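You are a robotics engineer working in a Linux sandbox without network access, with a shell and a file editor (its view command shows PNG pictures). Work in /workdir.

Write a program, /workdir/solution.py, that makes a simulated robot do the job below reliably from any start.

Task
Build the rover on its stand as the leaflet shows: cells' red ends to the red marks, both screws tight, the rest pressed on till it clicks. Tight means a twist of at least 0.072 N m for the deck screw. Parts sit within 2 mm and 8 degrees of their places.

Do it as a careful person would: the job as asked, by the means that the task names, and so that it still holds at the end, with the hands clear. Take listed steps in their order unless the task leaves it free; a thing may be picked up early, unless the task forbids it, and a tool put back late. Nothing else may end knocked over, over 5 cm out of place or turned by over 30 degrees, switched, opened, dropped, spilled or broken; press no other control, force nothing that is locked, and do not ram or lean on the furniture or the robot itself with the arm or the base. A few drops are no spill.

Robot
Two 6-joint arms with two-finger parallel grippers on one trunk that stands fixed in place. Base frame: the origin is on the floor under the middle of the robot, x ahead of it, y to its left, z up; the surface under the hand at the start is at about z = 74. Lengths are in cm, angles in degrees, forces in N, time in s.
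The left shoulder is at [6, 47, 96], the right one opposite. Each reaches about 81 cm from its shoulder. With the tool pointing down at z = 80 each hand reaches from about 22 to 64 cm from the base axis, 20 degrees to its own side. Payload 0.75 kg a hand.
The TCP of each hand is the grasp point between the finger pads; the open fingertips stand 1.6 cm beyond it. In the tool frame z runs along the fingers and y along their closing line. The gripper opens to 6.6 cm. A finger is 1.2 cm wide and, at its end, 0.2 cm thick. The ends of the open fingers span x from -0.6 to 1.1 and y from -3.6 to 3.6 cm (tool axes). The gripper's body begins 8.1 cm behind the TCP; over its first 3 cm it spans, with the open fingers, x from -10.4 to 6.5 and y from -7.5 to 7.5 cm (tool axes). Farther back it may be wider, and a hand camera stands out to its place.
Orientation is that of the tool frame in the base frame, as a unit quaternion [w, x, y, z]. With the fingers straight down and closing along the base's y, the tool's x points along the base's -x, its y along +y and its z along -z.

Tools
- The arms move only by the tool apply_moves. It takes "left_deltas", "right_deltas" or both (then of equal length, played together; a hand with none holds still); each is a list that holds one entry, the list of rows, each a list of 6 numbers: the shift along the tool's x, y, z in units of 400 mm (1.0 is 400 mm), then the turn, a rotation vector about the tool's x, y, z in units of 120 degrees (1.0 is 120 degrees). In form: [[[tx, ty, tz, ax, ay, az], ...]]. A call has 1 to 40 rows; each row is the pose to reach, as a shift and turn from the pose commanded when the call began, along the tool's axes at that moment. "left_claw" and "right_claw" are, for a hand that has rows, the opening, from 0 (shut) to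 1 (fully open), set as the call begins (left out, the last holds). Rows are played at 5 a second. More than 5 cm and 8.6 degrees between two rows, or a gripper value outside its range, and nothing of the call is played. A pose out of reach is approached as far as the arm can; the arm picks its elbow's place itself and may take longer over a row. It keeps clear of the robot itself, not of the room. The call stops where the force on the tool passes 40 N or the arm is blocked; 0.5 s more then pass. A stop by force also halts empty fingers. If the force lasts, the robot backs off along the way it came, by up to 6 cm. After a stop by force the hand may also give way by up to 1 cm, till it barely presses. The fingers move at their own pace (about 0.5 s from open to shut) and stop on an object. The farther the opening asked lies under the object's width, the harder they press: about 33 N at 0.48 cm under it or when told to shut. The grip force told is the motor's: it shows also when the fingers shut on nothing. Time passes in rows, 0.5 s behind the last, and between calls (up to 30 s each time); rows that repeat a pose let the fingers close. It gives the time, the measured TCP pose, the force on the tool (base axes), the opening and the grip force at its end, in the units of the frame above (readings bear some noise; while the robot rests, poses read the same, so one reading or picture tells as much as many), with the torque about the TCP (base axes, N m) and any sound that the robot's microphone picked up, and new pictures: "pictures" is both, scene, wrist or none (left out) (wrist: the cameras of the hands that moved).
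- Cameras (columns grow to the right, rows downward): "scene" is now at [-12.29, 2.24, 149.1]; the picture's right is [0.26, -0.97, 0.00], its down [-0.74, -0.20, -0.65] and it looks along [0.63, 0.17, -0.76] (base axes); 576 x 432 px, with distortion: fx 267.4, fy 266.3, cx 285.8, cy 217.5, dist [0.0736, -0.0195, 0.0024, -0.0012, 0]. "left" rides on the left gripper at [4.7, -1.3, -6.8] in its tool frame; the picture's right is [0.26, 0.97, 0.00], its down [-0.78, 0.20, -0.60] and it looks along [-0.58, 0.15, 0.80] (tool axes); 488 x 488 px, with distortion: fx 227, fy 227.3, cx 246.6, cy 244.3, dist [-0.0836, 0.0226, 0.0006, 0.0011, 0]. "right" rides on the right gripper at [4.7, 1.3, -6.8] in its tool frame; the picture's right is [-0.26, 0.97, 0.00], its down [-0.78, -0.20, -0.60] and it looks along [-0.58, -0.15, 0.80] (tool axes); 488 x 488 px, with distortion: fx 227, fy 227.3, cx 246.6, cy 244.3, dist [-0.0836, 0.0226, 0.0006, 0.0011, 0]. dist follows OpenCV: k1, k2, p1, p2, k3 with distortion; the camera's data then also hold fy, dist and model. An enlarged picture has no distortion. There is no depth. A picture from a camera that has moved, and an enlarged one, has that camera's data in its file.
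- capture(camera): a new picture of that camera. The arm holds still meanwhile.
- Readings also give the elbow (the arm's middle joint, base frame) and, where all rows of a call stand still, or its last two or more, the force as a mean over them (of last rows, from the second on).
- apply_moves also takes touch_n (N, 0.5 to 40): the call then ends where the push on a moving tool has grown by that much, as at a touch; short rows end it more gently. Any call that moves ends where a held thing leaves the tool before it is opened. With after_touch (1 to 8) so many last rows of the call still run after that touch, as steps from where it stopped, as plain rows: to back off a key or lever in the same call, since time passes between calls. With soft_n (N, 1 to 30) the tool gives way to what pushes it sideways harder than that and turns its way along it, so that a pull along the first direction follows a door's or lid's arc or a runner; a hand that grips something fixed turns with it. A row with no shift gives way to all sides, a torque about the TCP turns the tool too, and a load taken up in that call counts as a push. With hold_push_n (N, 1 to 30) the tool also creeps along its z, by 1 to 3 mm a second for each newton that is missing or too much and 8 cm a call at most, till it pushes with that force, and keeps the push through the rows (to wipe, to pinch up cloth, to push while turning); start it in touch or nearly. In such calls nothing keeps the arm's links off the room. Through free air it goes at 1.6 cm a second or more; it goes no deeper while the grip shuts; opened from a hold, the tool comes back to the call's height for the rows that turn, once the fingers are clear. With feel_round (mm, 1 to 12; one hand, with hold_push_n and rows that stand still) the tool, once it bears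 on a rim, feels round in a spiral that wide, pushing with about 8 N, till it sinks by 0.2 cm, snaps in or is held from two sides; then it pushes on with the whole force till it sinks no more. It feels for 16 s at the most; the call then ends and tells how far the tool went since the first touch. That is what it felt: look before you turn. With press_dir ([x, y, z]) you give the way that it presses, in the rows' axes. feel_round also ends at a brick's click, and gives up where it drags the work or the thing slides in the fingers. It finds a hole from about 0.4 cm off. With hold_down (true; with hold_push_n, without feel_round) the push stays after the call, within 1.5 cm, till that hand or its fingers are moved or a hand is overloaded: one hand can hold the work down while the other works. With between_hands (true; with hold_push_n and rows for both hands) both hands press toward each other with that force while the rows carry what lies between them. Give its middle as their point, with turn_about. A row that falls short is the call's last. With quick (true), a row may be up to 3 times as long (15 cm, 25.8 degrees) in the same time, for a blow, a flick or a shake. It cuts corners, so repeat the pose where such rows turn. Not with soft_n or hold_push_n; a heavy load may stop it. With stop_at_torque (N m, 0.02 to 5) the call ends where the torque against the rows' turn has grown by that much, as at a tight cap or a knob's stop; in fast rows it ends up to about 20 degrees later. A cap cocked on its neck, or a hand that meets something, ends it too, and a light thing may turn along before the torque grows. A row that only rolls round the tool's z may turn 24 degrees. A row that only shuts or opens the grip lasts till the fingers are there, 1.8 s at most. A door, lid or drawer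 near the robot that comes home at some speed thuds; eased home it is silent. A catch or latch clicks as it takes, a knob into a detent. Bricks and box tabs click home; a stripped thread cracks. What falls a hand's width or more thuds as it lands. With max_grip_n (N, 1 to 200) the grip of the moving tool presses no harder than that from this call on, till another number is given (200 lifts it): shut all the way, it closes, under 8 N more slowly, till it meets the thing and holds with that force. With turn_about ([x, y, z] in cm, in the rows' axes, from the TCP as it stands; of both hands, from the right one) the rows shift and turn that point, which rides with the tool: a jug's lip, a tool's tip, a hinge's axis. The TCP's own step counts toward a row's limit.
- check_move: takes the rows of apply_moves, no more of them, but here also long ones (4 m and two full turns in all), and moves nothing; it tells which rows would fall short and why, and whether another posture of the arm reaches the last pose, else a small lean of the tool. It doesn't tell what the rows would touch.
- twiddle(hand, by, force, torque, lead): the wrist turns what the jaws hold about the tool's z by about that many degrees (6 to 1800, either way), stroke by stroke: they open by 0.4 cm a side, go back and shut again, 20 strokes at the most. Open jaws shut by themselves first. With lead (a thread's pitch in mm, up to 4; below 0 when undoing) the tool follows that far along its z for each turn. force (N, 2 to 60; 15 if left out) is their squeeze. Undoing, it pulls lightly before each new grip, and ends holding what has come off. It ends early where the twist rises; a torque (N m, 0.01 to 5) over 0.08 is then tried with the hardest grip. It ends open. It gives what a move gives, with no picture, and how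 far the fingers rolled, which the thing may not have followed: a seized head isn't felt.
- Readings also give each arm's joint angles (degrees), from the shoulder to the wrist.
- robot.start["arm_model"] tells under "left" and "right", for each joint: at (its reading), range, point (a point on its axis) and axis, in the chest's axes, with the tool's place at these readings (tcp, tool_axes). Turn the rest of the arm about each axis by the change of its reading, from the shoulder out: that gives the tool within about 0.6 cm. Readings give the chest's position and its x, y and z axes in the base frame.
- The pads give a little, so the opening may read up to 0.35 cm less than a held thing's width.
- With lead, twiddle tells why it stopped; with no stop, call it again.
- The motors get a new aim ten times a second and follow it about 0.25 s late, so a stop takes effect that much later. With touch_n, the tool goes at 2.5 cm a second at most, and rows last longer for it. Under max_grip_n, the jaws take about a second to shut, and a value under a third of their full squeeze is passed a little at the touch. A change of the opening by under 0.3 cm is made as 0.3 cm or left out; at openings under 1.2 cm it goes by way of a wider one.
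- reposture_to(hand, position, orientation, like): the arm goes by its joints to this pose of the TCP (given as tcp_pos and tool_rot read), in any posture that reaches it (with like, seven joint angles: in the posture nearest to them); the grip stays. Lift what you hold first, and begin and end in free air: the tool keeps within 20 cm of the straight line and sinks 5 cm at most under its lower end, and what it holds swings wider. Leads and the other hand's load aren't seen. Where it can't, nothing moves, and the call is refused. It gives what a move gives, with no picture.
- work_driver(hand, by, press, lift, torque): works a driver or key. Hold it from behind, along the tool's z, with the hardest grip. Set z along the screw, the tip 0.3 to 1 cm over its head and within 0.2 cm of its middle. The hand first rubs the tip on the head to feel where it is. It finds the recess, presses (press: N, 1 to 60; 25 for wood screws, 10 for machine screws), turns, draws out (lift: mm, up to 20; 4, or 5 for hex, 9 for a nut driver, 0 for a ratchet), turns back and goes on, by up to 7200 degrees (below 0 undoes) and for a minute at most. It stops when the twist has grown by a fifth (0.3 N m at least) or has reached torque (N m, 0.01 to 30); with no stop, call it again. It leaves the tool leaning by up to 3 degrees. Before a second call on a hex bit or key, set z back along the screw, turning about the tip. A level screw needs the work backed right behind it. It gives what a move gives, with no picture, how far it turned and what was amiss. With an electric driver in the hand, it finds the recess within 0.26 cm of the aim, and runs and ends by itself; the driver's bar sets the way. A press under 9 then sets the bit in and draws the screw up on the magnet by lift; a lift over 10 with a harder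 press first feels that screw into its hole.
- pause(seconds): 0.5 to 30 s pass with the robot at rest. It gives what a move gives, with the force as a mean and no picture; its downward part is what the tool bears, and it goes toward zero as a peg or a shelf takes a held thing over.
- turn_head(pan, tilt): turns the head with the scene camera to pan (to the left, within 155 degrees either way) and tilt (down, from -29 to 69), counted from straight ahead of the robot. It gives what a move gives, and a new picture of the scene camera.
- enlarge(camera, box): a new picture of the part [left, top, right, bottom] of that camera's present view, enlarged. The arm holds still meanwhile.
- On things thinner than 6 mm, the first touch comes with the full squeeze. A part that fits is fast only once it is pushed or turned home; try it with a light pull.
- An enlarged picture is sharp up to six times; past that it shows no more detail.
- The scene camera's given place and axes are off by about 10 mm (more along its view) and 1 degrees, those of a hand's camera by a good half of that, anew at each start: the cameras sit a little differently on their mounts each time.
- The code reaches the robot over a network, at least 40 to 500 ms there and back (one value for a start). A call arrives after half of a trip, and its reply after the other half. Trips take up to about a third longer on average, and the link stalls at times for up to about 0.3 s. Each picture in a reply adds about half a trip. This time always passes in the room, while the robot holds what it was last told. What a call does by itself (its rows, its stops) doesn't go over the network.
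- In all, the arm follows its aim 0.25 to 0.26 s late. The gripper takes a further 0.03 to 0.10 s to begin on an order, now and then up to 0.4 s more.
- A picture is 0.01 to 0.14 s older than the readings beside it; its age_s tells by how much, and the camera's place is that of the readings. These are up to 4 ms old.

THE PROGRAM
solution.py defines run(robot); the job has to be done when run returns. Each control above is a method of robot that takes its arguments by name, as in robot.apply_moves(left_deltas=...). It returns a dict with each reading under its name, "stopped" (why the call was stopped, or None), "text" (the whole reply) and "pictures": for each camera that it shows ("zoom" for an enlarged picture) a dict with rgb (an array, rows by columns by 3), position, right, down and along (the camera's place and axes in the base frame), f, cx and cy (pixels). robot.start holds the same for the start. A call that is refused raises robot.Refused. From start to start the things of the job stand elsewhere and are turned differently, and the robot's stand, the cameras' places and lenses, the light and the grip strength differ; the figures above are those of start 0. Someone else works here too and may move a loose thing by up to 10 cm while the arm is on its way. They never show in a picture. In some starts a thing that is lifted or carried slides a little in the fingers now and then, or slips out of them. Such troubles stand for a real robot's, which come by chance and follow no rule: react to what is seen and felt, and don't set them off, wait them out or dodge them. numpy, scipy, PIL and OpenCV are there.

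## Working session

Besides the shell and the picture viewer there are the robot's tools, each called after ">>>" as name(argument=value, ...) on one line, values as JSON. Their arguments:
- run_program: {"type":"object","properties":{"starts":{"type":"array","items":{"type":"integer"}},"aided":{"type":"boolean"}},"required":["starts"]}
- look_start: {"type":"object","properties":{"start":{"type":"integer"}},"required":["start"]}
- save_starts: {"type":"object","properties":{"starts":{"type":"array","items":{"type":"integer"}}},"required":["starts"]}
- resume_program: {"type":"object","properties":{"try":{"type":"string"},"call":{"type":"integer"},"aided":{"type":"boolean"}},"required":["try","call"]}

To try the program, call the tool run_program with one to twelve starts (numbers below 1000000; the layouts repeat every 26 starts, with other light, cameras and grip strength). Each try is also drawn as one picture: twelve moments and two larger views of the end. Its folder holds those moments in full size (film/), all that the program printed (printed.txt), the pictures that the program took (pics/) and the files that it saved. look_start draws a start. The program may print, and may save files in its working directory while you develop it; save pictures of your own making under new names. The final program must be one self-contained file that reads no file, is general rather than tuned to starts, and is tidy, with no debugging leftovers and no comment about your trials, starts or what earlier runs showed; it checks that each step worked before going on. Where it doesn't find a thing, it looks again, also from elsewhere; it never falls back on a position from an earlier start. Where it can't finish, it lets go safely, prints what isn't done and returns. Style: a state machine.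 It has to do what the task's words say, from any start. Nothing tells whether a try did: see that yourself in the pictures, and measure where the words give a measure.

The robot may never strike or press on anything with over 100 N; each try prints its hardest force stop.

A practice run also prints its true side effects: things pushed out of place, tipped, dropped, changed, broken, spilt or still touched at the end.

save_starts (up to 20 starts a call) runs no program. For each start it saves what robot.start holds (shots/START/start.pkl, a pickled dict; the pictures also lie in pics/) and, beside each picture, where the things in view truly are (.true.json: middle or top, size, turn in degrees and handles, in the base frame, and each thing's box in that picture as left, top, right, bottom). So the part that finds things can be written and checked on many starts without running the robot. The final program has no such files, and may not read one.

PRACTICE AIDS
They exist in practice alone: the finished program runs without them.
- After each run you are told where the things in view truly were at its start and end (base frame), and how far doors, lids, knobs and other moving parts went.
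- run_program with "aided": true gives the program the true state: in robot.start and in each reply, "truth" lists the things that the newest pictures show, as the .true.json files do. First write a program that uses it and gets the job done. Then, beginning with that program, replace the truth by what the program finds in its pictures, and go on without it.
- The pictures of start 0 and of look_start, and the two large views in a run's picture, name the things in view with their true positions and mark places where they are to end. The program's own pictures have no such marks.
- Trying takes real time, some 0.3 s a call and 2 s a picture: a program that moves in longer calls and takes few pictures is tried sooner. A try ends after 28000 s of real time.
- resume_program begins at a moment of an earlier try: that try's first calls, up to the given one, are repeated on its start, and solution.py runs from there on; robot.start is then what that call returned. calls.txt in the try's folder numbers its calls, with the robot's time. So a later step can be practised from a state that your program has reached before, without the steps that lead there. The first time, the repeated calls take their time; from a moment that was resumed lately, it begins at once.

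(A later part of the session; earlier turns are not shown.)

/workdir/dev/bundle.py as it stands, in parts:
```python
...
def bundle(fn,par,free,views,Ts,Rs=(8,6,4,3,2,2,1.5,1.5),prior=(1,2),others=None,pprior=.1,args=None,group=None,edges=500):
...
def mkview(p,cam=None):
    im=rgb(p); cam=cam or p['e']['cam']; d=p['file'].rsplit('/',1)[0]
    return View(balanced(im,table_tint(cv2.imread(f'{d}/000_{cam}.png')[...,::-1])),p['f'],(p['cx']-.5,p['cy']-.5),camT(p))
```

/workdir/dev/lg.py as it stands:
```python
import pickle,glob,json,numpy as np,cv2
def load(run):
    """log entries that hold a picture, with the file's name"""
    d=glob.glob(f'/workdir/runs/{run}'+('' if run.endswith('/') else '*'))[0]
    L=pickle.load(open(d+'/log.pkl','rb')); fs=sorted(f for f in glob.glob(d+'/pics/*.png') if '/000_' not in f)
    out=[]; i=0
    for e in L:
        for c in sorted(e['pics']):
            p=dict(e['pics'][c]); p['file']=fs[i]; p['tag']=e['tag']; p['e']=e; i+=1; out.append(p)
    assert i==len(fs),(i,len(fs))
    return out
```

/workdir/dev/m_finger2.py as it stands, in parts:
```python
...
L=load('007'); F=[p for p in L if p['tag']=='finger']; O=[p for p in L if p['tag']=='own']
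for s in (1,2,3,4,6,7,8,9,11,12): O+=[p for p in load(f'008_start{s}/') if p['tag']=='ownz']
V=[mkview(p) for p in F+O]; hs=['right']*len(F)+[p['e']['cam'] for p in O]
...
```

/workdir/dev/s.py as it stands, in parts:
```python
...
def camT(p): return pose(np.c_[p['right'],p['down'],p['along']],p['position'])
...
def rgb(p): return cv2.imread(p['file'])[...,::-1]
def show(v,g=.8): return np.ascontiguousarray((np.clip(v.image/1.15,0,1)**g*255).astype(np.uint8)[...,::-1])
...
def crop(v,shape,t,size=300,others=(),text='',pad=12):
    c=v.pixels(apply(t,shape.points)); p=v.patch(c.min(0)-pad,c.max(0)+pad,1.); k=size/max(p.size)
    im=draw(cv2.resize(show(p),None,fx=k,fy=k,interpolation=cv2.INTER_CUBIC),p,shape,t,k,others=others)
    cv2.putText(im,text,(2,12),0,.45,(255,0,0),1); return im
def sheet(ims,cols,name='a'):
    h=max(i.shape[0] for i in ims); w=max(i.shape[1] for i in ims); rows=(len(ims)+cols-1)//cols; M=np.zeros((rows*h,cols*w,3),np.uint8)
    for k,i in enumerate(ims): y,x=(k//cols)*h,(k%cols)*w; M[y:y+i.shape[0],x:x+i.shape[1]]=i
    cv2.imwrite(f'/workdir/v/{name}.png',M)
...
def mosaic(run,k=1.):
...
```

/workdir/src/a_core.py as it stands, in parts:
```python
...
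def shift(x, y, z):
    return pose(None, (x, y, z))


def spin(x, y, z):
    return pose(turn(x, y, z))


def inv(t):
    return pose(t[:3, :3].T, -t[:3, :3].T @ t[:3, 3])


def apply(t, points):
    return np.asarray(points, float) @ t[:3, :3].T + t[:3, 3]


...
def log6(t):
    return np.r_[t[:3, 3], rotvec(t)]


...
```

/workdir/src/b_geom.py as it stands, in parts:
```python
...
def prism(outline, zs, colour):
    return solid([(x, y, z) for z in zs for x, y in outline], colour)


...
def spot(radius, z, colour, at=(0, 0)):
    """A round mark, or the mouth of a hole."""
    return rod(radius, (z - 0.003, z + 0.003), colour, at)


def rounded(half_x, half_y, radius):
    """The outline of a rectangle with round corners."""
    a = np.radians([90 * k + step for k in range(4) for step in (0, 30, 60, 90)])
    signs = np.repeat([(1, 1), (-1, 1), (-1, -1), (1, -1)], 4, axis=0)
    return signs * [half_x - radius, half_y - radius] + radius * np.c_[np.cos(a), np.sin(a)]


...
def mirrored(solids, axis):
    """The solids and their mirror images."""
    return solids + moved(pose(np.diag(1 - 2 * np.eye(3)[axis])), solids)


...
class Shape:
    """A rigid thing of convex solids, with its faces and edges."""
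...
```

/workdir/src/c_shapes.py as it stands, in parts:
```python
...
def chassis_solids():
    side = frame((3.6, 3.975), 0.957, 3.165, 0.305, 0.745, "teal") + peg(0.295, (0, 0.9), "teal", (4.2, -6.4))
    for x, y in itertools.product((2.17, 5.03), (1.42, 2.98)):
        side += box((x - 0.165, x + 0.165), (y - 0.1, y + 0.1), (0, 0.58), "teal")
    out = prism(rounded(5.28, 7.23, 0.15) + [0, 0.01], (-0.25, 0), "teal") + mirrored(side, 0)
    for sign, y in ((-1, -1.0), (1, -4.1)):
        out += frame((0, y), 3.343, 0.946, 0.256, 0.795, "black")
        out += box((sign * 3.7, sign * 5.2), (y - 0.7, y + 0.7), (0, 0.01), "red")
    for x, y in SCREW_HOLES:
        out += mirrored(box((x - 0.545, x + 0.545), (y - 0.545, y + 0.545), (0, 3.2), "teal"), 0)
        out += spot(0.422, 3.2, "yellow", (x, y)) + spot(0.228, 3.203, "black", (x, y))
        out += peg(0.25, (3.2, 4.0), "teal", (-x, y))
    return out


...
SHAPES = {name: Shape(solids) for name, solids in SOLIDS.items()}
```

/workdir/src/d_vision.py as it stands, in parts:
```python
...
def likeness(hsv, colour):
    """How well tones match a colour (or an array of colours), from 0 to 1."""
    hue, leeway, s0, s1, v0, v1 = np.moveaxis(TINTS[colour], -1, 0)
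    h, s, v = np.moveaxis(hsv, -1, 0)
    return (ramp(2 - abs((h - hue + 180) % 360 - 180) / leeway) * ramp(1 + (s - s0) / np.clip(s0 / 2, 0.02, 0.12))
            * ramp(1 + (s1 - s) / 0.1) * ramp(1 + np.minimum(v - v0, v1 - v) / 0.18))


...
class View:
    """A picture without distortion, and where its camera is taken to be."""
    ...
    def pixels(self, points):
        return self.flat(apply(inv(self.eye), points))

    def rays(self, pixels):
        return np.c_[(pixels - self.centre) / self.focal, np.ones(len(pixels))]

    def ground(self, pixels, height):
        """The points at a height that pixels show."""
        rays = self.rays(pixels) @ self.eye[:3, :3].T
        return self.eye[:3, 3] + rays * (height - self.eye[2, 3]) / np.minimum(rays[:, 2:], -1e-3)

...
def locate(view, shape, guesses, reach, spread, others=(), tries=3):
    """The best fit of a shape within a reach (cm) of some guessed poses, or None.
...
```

View /workdir/v/a.png

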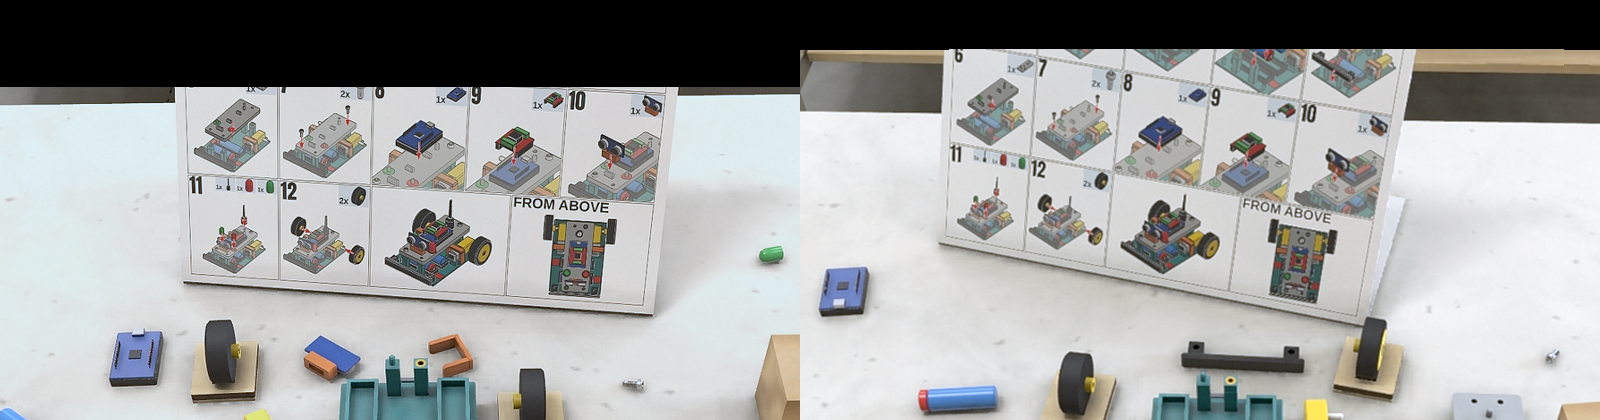

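View /workdir/v/b.png

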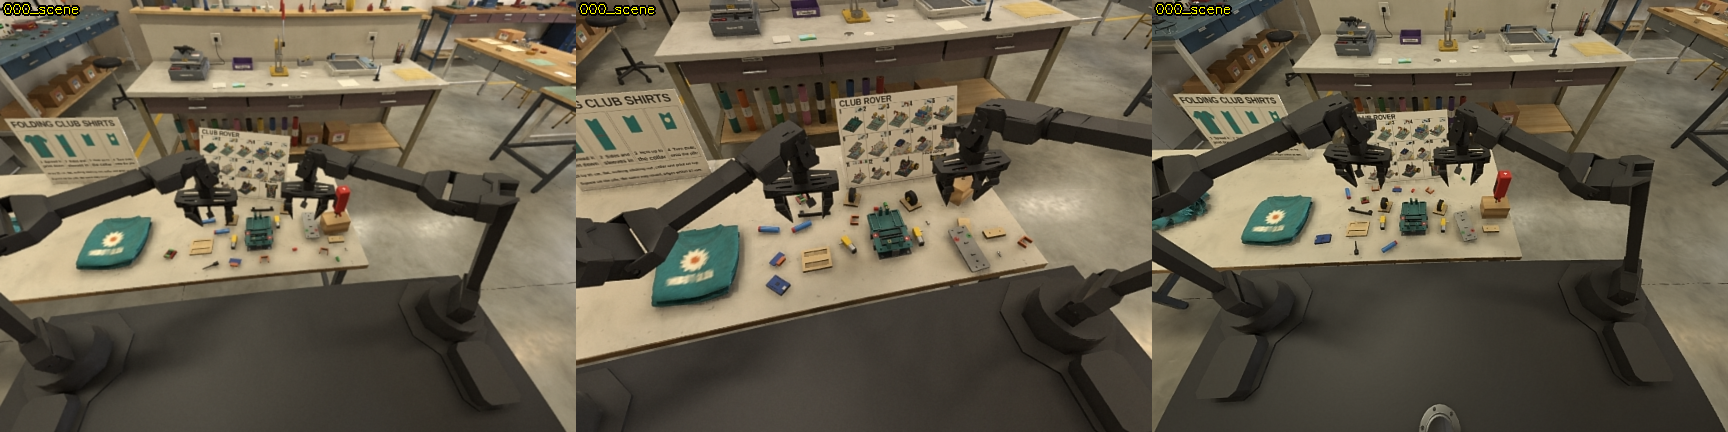

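```bash
cd /workdir; python3 - <<'EOF'
exec(open('/workdir/dev/s.py').read())
L=[p for p in load('006') if p['tag']=='leafz']; p=L[0]; f=1300; W,H=900,700; eye=camT(p); V=View(np.zeros((H,W,3),np.float32),f,(0,0),eye)
V.centre=np.array([W/2,H/2])-V.pixels((66,12,86)); u,v=np.meshgrid(np.arange(W)-V.centre[0],np.arange(H)-V.centre[1])
for p in L:
    m=(np.dstack([u,v])/f*p['f']+[p['cx']-.5,p['cy']-.5]).astype(np.float32); im=rgb(p); ok=((m>1)&(m<np.array(im.shape[1::-1])-2)).all(2)
    V.image[ok]=cv2.remap(im,m,None,cv2.INTER_CUBIC)[ok]/[170,155,125]
cv2.imwrite('v/a.png',show(V)); pickle.dump((V.image,V.focal,V.centre,V.eye),open('/tmp/leaf.pkl','wb'))
EOF
```

```text
(no output)
```

View /workdir/v/a.png

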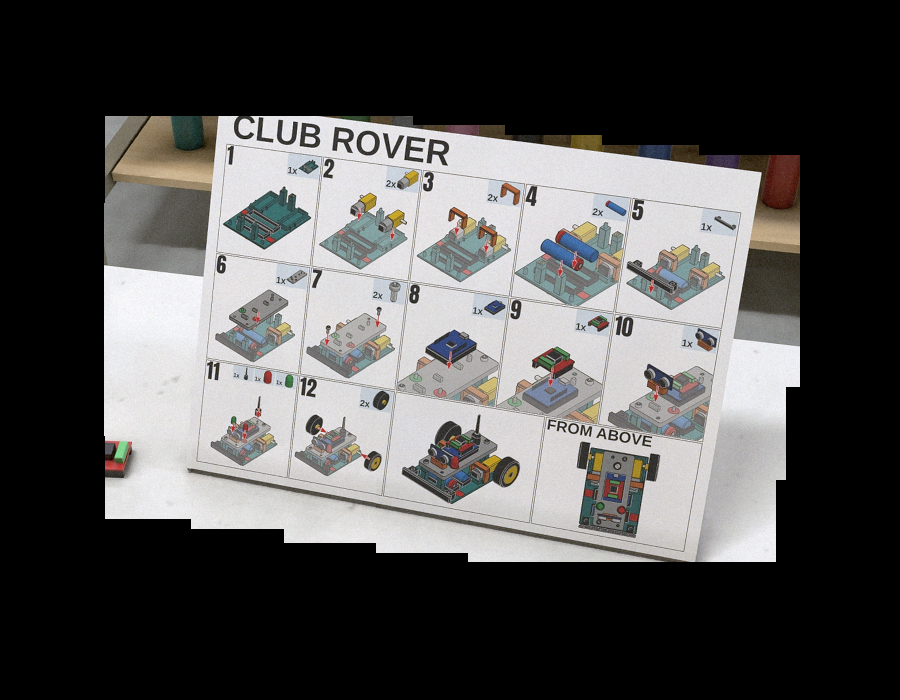

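```bash
cd /workdir; python3 - <<'EOF'
exec(open('/workdir/dev/s.py').read())
import scipy.optimize as so
V=View(*pickle.load(open('/tmp/leaf.pkl','rb')))
C=np.array([[188,468],[696,560],[762,172],[219,108.]])
def T(x): return shift(x[0],x[1],74.3)@spin(0,0,x[2])@spin(-x[3],0,0)
def res(x): return (V.pixels(apply(T(x),[[-x[4]/2,0,0],[x[4]/2,0,0],[x[4]/2,0,x[5]],[-x[4]/2,0,x[5]]]))-C).ravel()
r=so.least_squares(res,[62,12,-90,15,38,27]); print(r.x,r.fun)
t=inv(T(r.x))@V.eye
def on(*a):
    d=V.rays(np.array(a,float).reshape(-1,2))@t[:3,:3].T; return (t[:3,3]-d*t[1,3]/d[:,1:2])[:,[0,2]].round(1).tolist()
print(on(197,459,685,551,741,212,226,145)); print(on(217,254,207,359,323,159,423,171,526,184,631,197,383,495,531,521))
print('chassis',on(223,220,270,190,311,228,268,250)); print('rover',on(402,466,440,425,520,470,450,503)); print('above',on(588,444,648,452,637,537,579,528)); print('cells',on(541,245,562,229,602,250,582,271))
print('title',on(233,117,232,138,449,165,450,143))
EOF
```

```text
[ 59.64  12.16 -93.57  29.33  41.63  29.68] [-0.09  0.93  0.51 -0.8  -0.52  1.39  0.13 -1.56]
[[-20.1, 1.0], [19.9, 0.5], [19.8, 26.7], [-20.0, 26.8]]
[[-19.9, 18.1], [-20.0, 9.5], [-12.0, 26.7], [-4.1, 26.7], [3.9, 26.8], [11.8, 26.8], [-4.2, 0.7], [7.8, 0.7]]
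chassis [[-19.7, 20.9], [-16.0, 23.7], [-12.4, 21.2], [-15.7, 19.0]]
rover [[-3.0, 3.4], [-0.3, 7.2], [6.4, 4.7], [1.3, 1.0]]
above [[11.3, 7.6], [15.9, 7.8], [16.1, 0.9], [11.6, 0.8]]
cells [[5.7, 22.4], [7.1, 23.8], [10.2, 22.6], [9.0, 20.8]]
title [[-19.6, 29.0], [-19.5, 27.4], [-2.1, 27.4], [-2.2, 29.1]]
```

```bash
cd /workdir; cat > dev/m_stand.py <<'EOF'
exec(open('/workdir/dev/s.py').read())
def stand(bx,by,bz,y1,y2,h,x0,x1,zt,e0,e1,eh):
    s=box((-bx,bx),(-by,by),(-3,bz),'steel')
    for y in(y1,y2): s+=mirrored(box((x0,x1),(y-h,y+h),(-2.6,zt),'steel'),0)
    return s+mirrored(box((-eh,eh),(e0,e1),(-2.6,zt),'steel'),1)
P=[p for p in load('004') if p['tag']=='chassis']+[p for p in load('006') if p['tag']=='stand']
V=[];Ts=[]
for p in P:
    v=mkview(p,p['e'].get('cam') or 'left'); G=shift(37.6,13.1,76.3)@spin(0,0,-91.5)
    f=locate(v,SHAPES['chassis'],[G@shift(0,0,z) for z in(-1,0,1)],2.,[1,1,1,2,2,2],tries=2)
    if f and f.score>.82: V.append(v); Ts.append(f.pose)
print(len(V))
par=dict(bx=5.3,by=8.5,bz=-2.6,y1=-4.3,y2=.2,h=.9,x0=5.35,x1=5.9,zt=0,e0=7.3,e1=7.8,eh=1)
sheet([crop(v,Shape(stand(**par)),T,520,[(SHAPES['chassis'],T)],pad=40) for v,T in list(zip(V,Ts))[-6:]],3,'b')
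par,_=bundle(stand,par,list(par),V,Ts,(14,12,10,8,6,4,3,2,2),prior=(.001,.001),others=lambda j:[(SHAPES['chassis'],Ts[j])],pprior=.3)
sheet([crop(v,Shape(stand(**par)),T,520,[(SHAPES['chassis'],T)],pad=40) for v,T in list(zip(V,Ts))[-6:]],3)
EOF
python3 dev/m_stand.py
```

```text
18
inl [0.74, 0.76, 0.61, 0.95, 0.79, 0.79, 0.75, 0.7, 0.73, 0.38, 0.78, 0.75, 0.08, 0.79, 0.69, 0.83, 0.7] rms 0.39
bx=4.915, by=8.068, bz=-2.801, y1=-3.706, y2=0.464, h=0.764, x0=5.496, x1=5.847, zt=-0.028, e0=7.286, e1=7.679, eh=0.996
```

View /workdir/v/a.png

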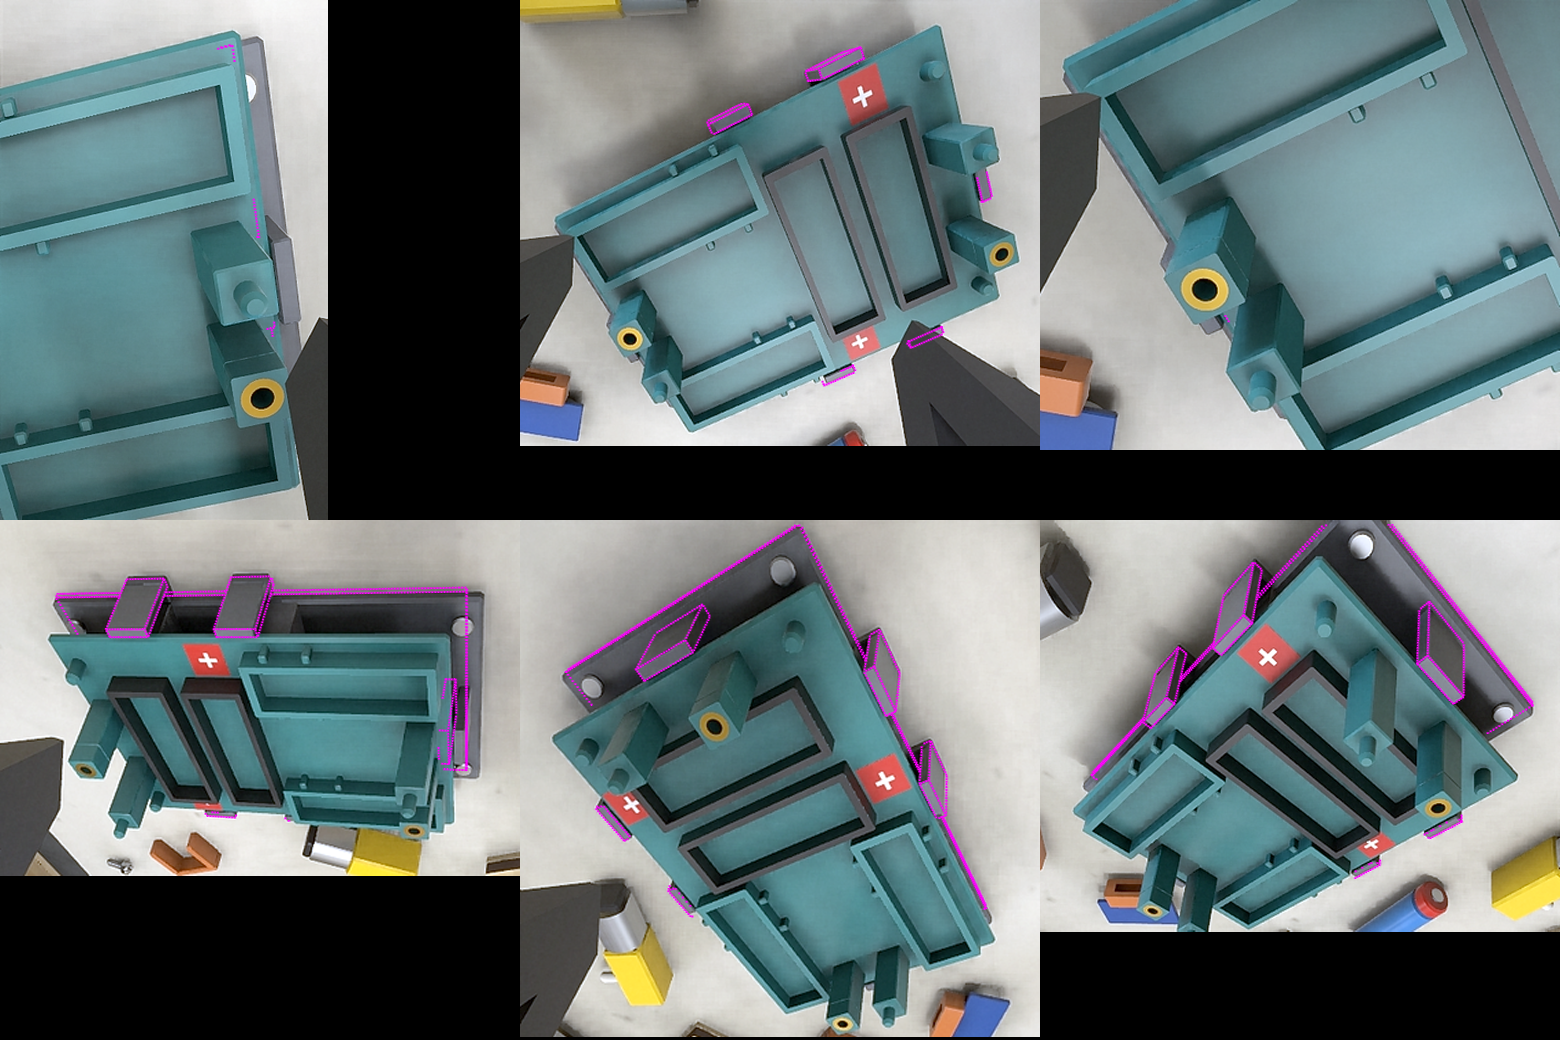

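```bash
cd /workdir; cat > dev/m_stand2.py <<'EOF'
src=open('/workdir/dev/m_stand.py').read(); exec(src[:src.index('par=dict')])
def stand(bx,by,by2,bz,y1,y2,h,x0,x1,zt,e0,e1,e2,e3,eh,px,p0,p1,pz):
    s=box((-bx,bx),(-by,by2),(-3,bz),'steel')
    for y in(y1,y2): s+=mirrored(box((x0,x1),(y-h,y+h),(-2.6,zt),'steel'),0)
    return s+box((-eh,eh),(-e1,-e0),(-2.6,zt),'steel')+box((-eh,eh),(e2,e3),(-2.6,zt),'steel')+box((-px,px),(p0,p1),(pz,0),'teal')
par=dict(bx=4.915,by=8.07,by2=8.8,bz=-2.7,y1=-3.7,y2=.46,h=.76,x0=5.45,x1=5.85,zt=0,e0=7.3,e1=7.7,e2=8,e3=8.4,eh=1,px=5.28,p0=-7.22,p1=7.85,pz=-.25)
up=Shape(SOLIDS['chassis'][1:])
par,_=bundle(stand,par,list(par),V,Ts,(10,8,6,4,3,2,2),prior=(.001,.001),others=lambda j:[(up,Ts[j])],pprior=.3,edges=900)
sheet([crop(v,Shape(stand(**par)),T,520,[(up,T)],pad=40) for v,T in list(zip(V,Ts))[-6:]],3)
EOF
python3 dev/m_stand2.py
cat > dev/m_driver.py <<'EOF'
exec(open('/workdir/dev/s.py').read())
def hand_tool(bx,by,bz,hx,hy,z0,z1,cr,c0,p0,p1,pw,lx,lz,bv):
    s=box((-bx,bx),(-by,by),(0,bz),'wood')+spot(.55,bz,'black')+rod(.3,(bz,c0),'steel')+rod(cr,(c0,z0),'black')
    s+=box((-hx,hx),(-hy,hy),(z0,z1),'red',bv)+mirrored(box((hx-.1,hx+.02),(-pw,pw),(p0,p1),'black'),0)+box((-.4,.4),(-lx,0),(lz-.4,lz+.4),'red')
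    return s
par=dict(bx=5.4,by=3.5,bz=7.2,hx=2.2,hy=2.2,z0=12.5,z1=23,cr=1.4,c0=10,p0=13.2,p1=19.3,pw=1.4,lx=3.3,lz=11.3,bv=.4)
V=[];Ts=[]
for s in (1,2,3,4,6,7,8,9,11,12):
    v=mosaic(f'008_start{s}/'); red=cv2.blur(likeness(v.hsv,COLOURS.index('red')),(50,100)); y,x=np.unravel_index(red.argmax(),red.shape)
    P=v.ground(np.array([[x,y]]),92)[0]; sh=Shape(hand_tool(**par))
    f=locate(v,sh,[shift(P[0],P[1],74)@spin(0,0,a) for a in range(-130,-50,8)],3,[3,3,1,1,1,10]); print(s,f.score,log6(f.pose))
    V.append(v); Ts.append(f.pose)
par,Ts=bundle(hand_tool,par,list(par),V,Ts,(10,8,6,4,3,2,2),prior=(1,.7),pprior=.5,edges=300)
print(np.array([log6(T) for T in Ts]))
sheet([crop(v,Shape(hand_tool(**par)),T,420) for v,T in zip(V,Ts)],5,'b')
EOF
python3 dev/m_driver.py
```

```text
18
inl [0.81, 0.61, 0.54, 0.72, 0.85, 0.63, 0.76, 0.69, 0.7, 0.71, 0.79, 0.69, 0.73, 0.61, 0.54, 0.63, 0.76, 0.67] rms 0.39
bx=4.926, by=8.074, by2=8.771, bz=-2.787, y1=-3.699, y2=0.493, h=0.792, x0=5.497, x1=5.844, zt=-0.024, e0=7.297, e1=7.665, e2=7.900, e3=8.292, eh=1.000, px=5.392, p0=-7.203, p1=7.780, pz=-0.301
1 0.7550450328430296 [ 51.47 -41.71  73.94  -0.    -0.3  -89.48]
2 0.7681060838509222 [ 52.81 -30.33  73.62  -0.5    0.05 -89.28]
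3 0.7638016353477347 [  62.77  -40.45   73.12    0.98   -0.93 -104.78]
4 0.7098503343904734 [ 51.93 -17.42  71.95   0.53   0.95 -87.08]
6 0.7886030264308086 [  47.28  -23.65   73.07    0.88    0.69 -101.59]
7 0.657754652814547 [  49.93  -23.64   69.48   -0.49    0.14 -125.53]
8 0.7139766104928945 [ 66.87 -28.35  72.23   0.39  -0.48 -74.29]
9 0.6234523279227006 [ 49.27 -29.94  69.65   0.18   1.08 -83.41]
11 0.7406985862408646 [ 51.89 -30.03  72.52   0.06   0.33 -89.35]
12 0.6024864737152233 [ 51.85 -29.53  69.21   0.32   1.16 -92.52]
inl [0.97, 0.95, 0.97, 0.98, 0.97, 0.97, 0.92, 0.94, 0.94, 0.99] rms 0.21
bx=5.372, by=3.563, bz=7.194, hx=2.128, hy=2.132, z0=11.960?, z1=23.192?, cr=1.460, c0=10.209?, p0=13.459?, p1=20.020?, pw=1.347, lx=3.144, lz=11.092?, bv=0.482
[[  51.49  -41.71   73.99   -0.19   -0.57  -89.63]
 [  52.85  -30.32   73.63   -0.47    0.01  -89.42]
 [  62.65  -40.4    73.23    0.57   -0.65 -104.83]
 [  51.89  -17.39   72.12    0.62    0.59  -87.19]
 [  47.36  -23.69   73.05    0.72    0.36 -101.56]
 [  49.85  -23.61   69.66   -0.23    0.2  -125.39]
 [  67.13  -28.46   72.02    0.24   -0.62  -74.11]
 [  49.33  -29.95   69.67    0.48    0.83  -83.68]
 [  51.93  -30.03   72.55    0.12    0.24  -89.56]
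 [  51.84  -29.51   69.29    0.26    1.13  -92.62]]
```

View /workdir/v/b.png

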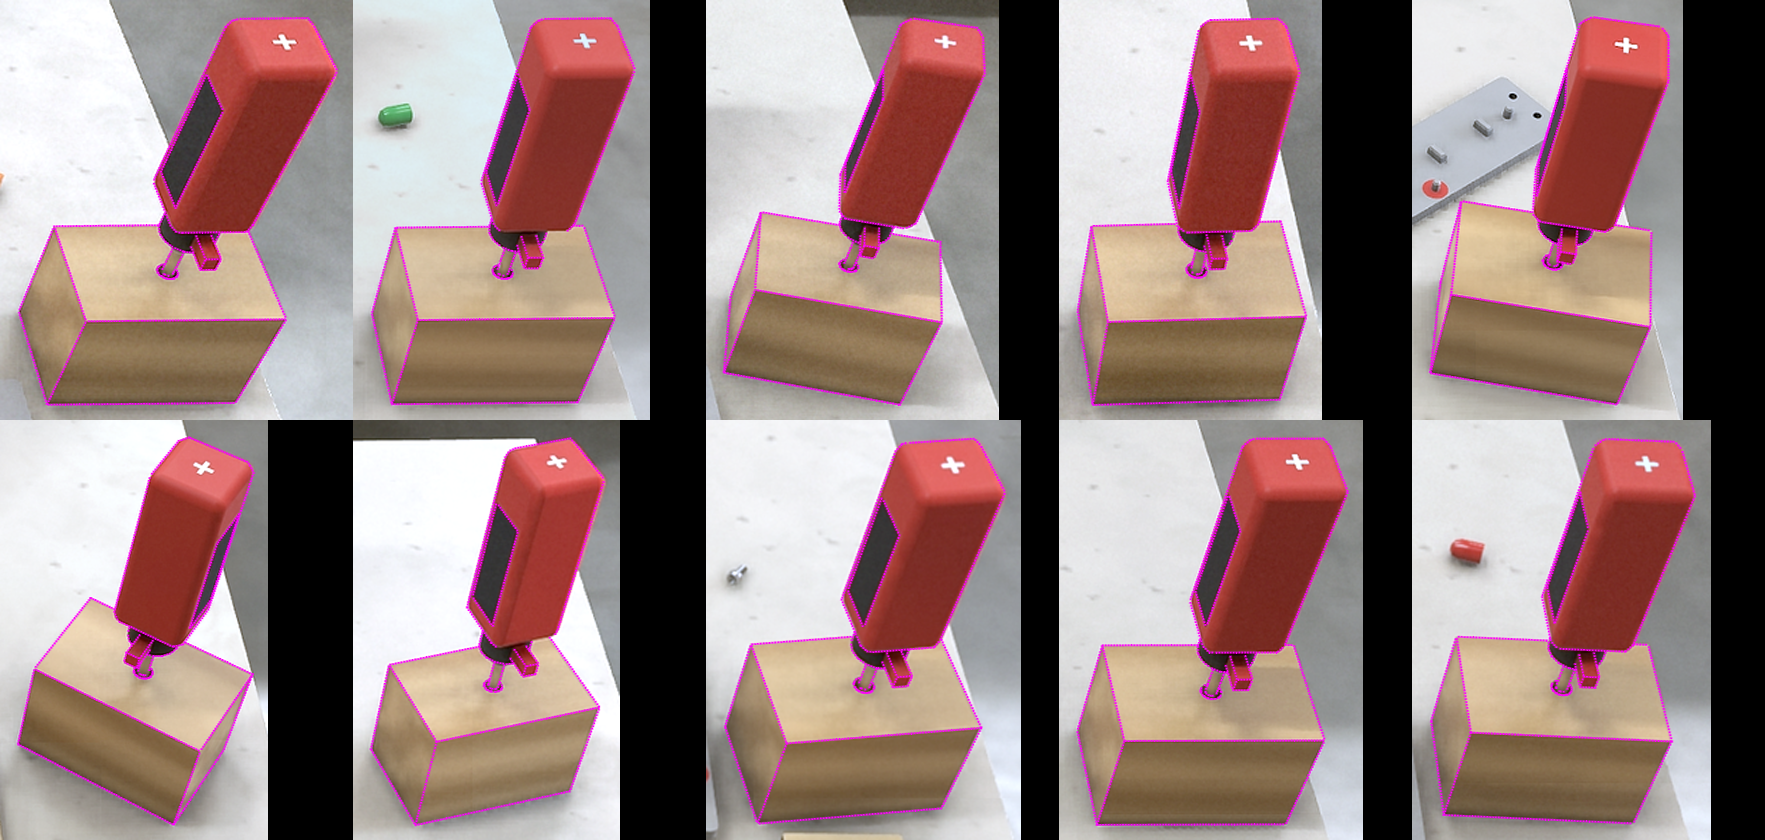

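```bash
cd /workdir; python3 - <<'EOF'
p='/workdir/src/c_shapes.py'; s=open(p).read()
s=s.replace('out = prism(rounded(5.28, 7.23, 0.15) + [0, 0.01], (-0.25, 0), "teal") + mirrored(side, 0)','out = prism(rounded(5.39, 7.49, 0.15) + [0, 0.29], (-0.3, 0), "teal") + mirrored(side, 0)')
open(p,'w').write(s)
exec(open('/workdir/dev/s.py').read())
for s in (1,2,3,4,6,7,8,9,11,12):
    v=mosaic(f'008_start{s}/'); a=cv2.blur(likeness(v.hsv,COLOURS.index('teal')),(120,120))*cv2.blur(likeness(v.hsv,BLACK),(80,40)); a[:,:900]=0;y,x=np.unravel_index(a.argmax(),a.shape)
    P=v.ground(np.array([[x,y]]),77)[0]
    f=locate(v,SHAPES['chassis'],[shift(P[0],P[1],z)@spin(0,0,a) for a in (-94,-90,-86) for z in(73,75,77)],4,[3,3,3,1,1,3]); print(s,round(f.score,2),log6(f.pose),v.eye[:3,3],[round(p['f']) for p in load(f'008_start{s}/') if p['tag']=='tile'][5:10])
EOF
```

```text
1 0.89 [ 46.13  -6.25  78.09  -0.37  -0.38 -89.71] [-12.27   0.   148.75] [1167, 1156, 1150, 1157, 1169]
2 0.87 [ 46.09   4.03  78.04  -0.7    0.17 -89.13] [-12.26   0.   148.77] [1367, 1352, 1344, 1352, 1369]
3 0.86 [ 48.73  -7.47  77.66   0.41  -0.5  -90.93] [-12.25  -0.01 148.77] [1330, 1317, 1309, 1317, 1334]
4 0.87 [ 47.51  16.37  77.16   0.45   0.58 -89.37] [-12.25   0.02 148.77] [1346, 1331, 1323, 1331, 1332]
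6 0.89 [ 41.89  10.97  78.05   0.55   0.41 -89.55] [-12.26   0.01 148.76] [1340, 1326, 1326, 1326, 1343]
7 0.86 [ 42.82   9.51  74.48  -0.16   0.4  -89.37] [-12.26  -0.01 148.75] [1298, 1285, 1285, 1285, 1300]
8 0.82 [ 49.34   3.01  76.19   0.22  -0.59 -89.38] [-12.27  -0.02 148.75] [1097, 1088, 1086, 1102, 1112]
9 0.8 [ 47.45   3.51  74.65   0.29   1.02 -90.48] [-12.27  -0.01 148.75] [1144, 1133, 1118, 1134, 1146]
11 0.89 [ 46.44   5.15  77.2   -0.     0.37 -89.57] [-12.26   0.   148.76] [1370, 1340, 1340, 1340, 1356]
12 0.81 [ 47.69   5.11  74.41   0.22   1.29 -89.77] [-12.25  -0.   148.77] [1325, 1312, 1304, 1312, 1329]
```

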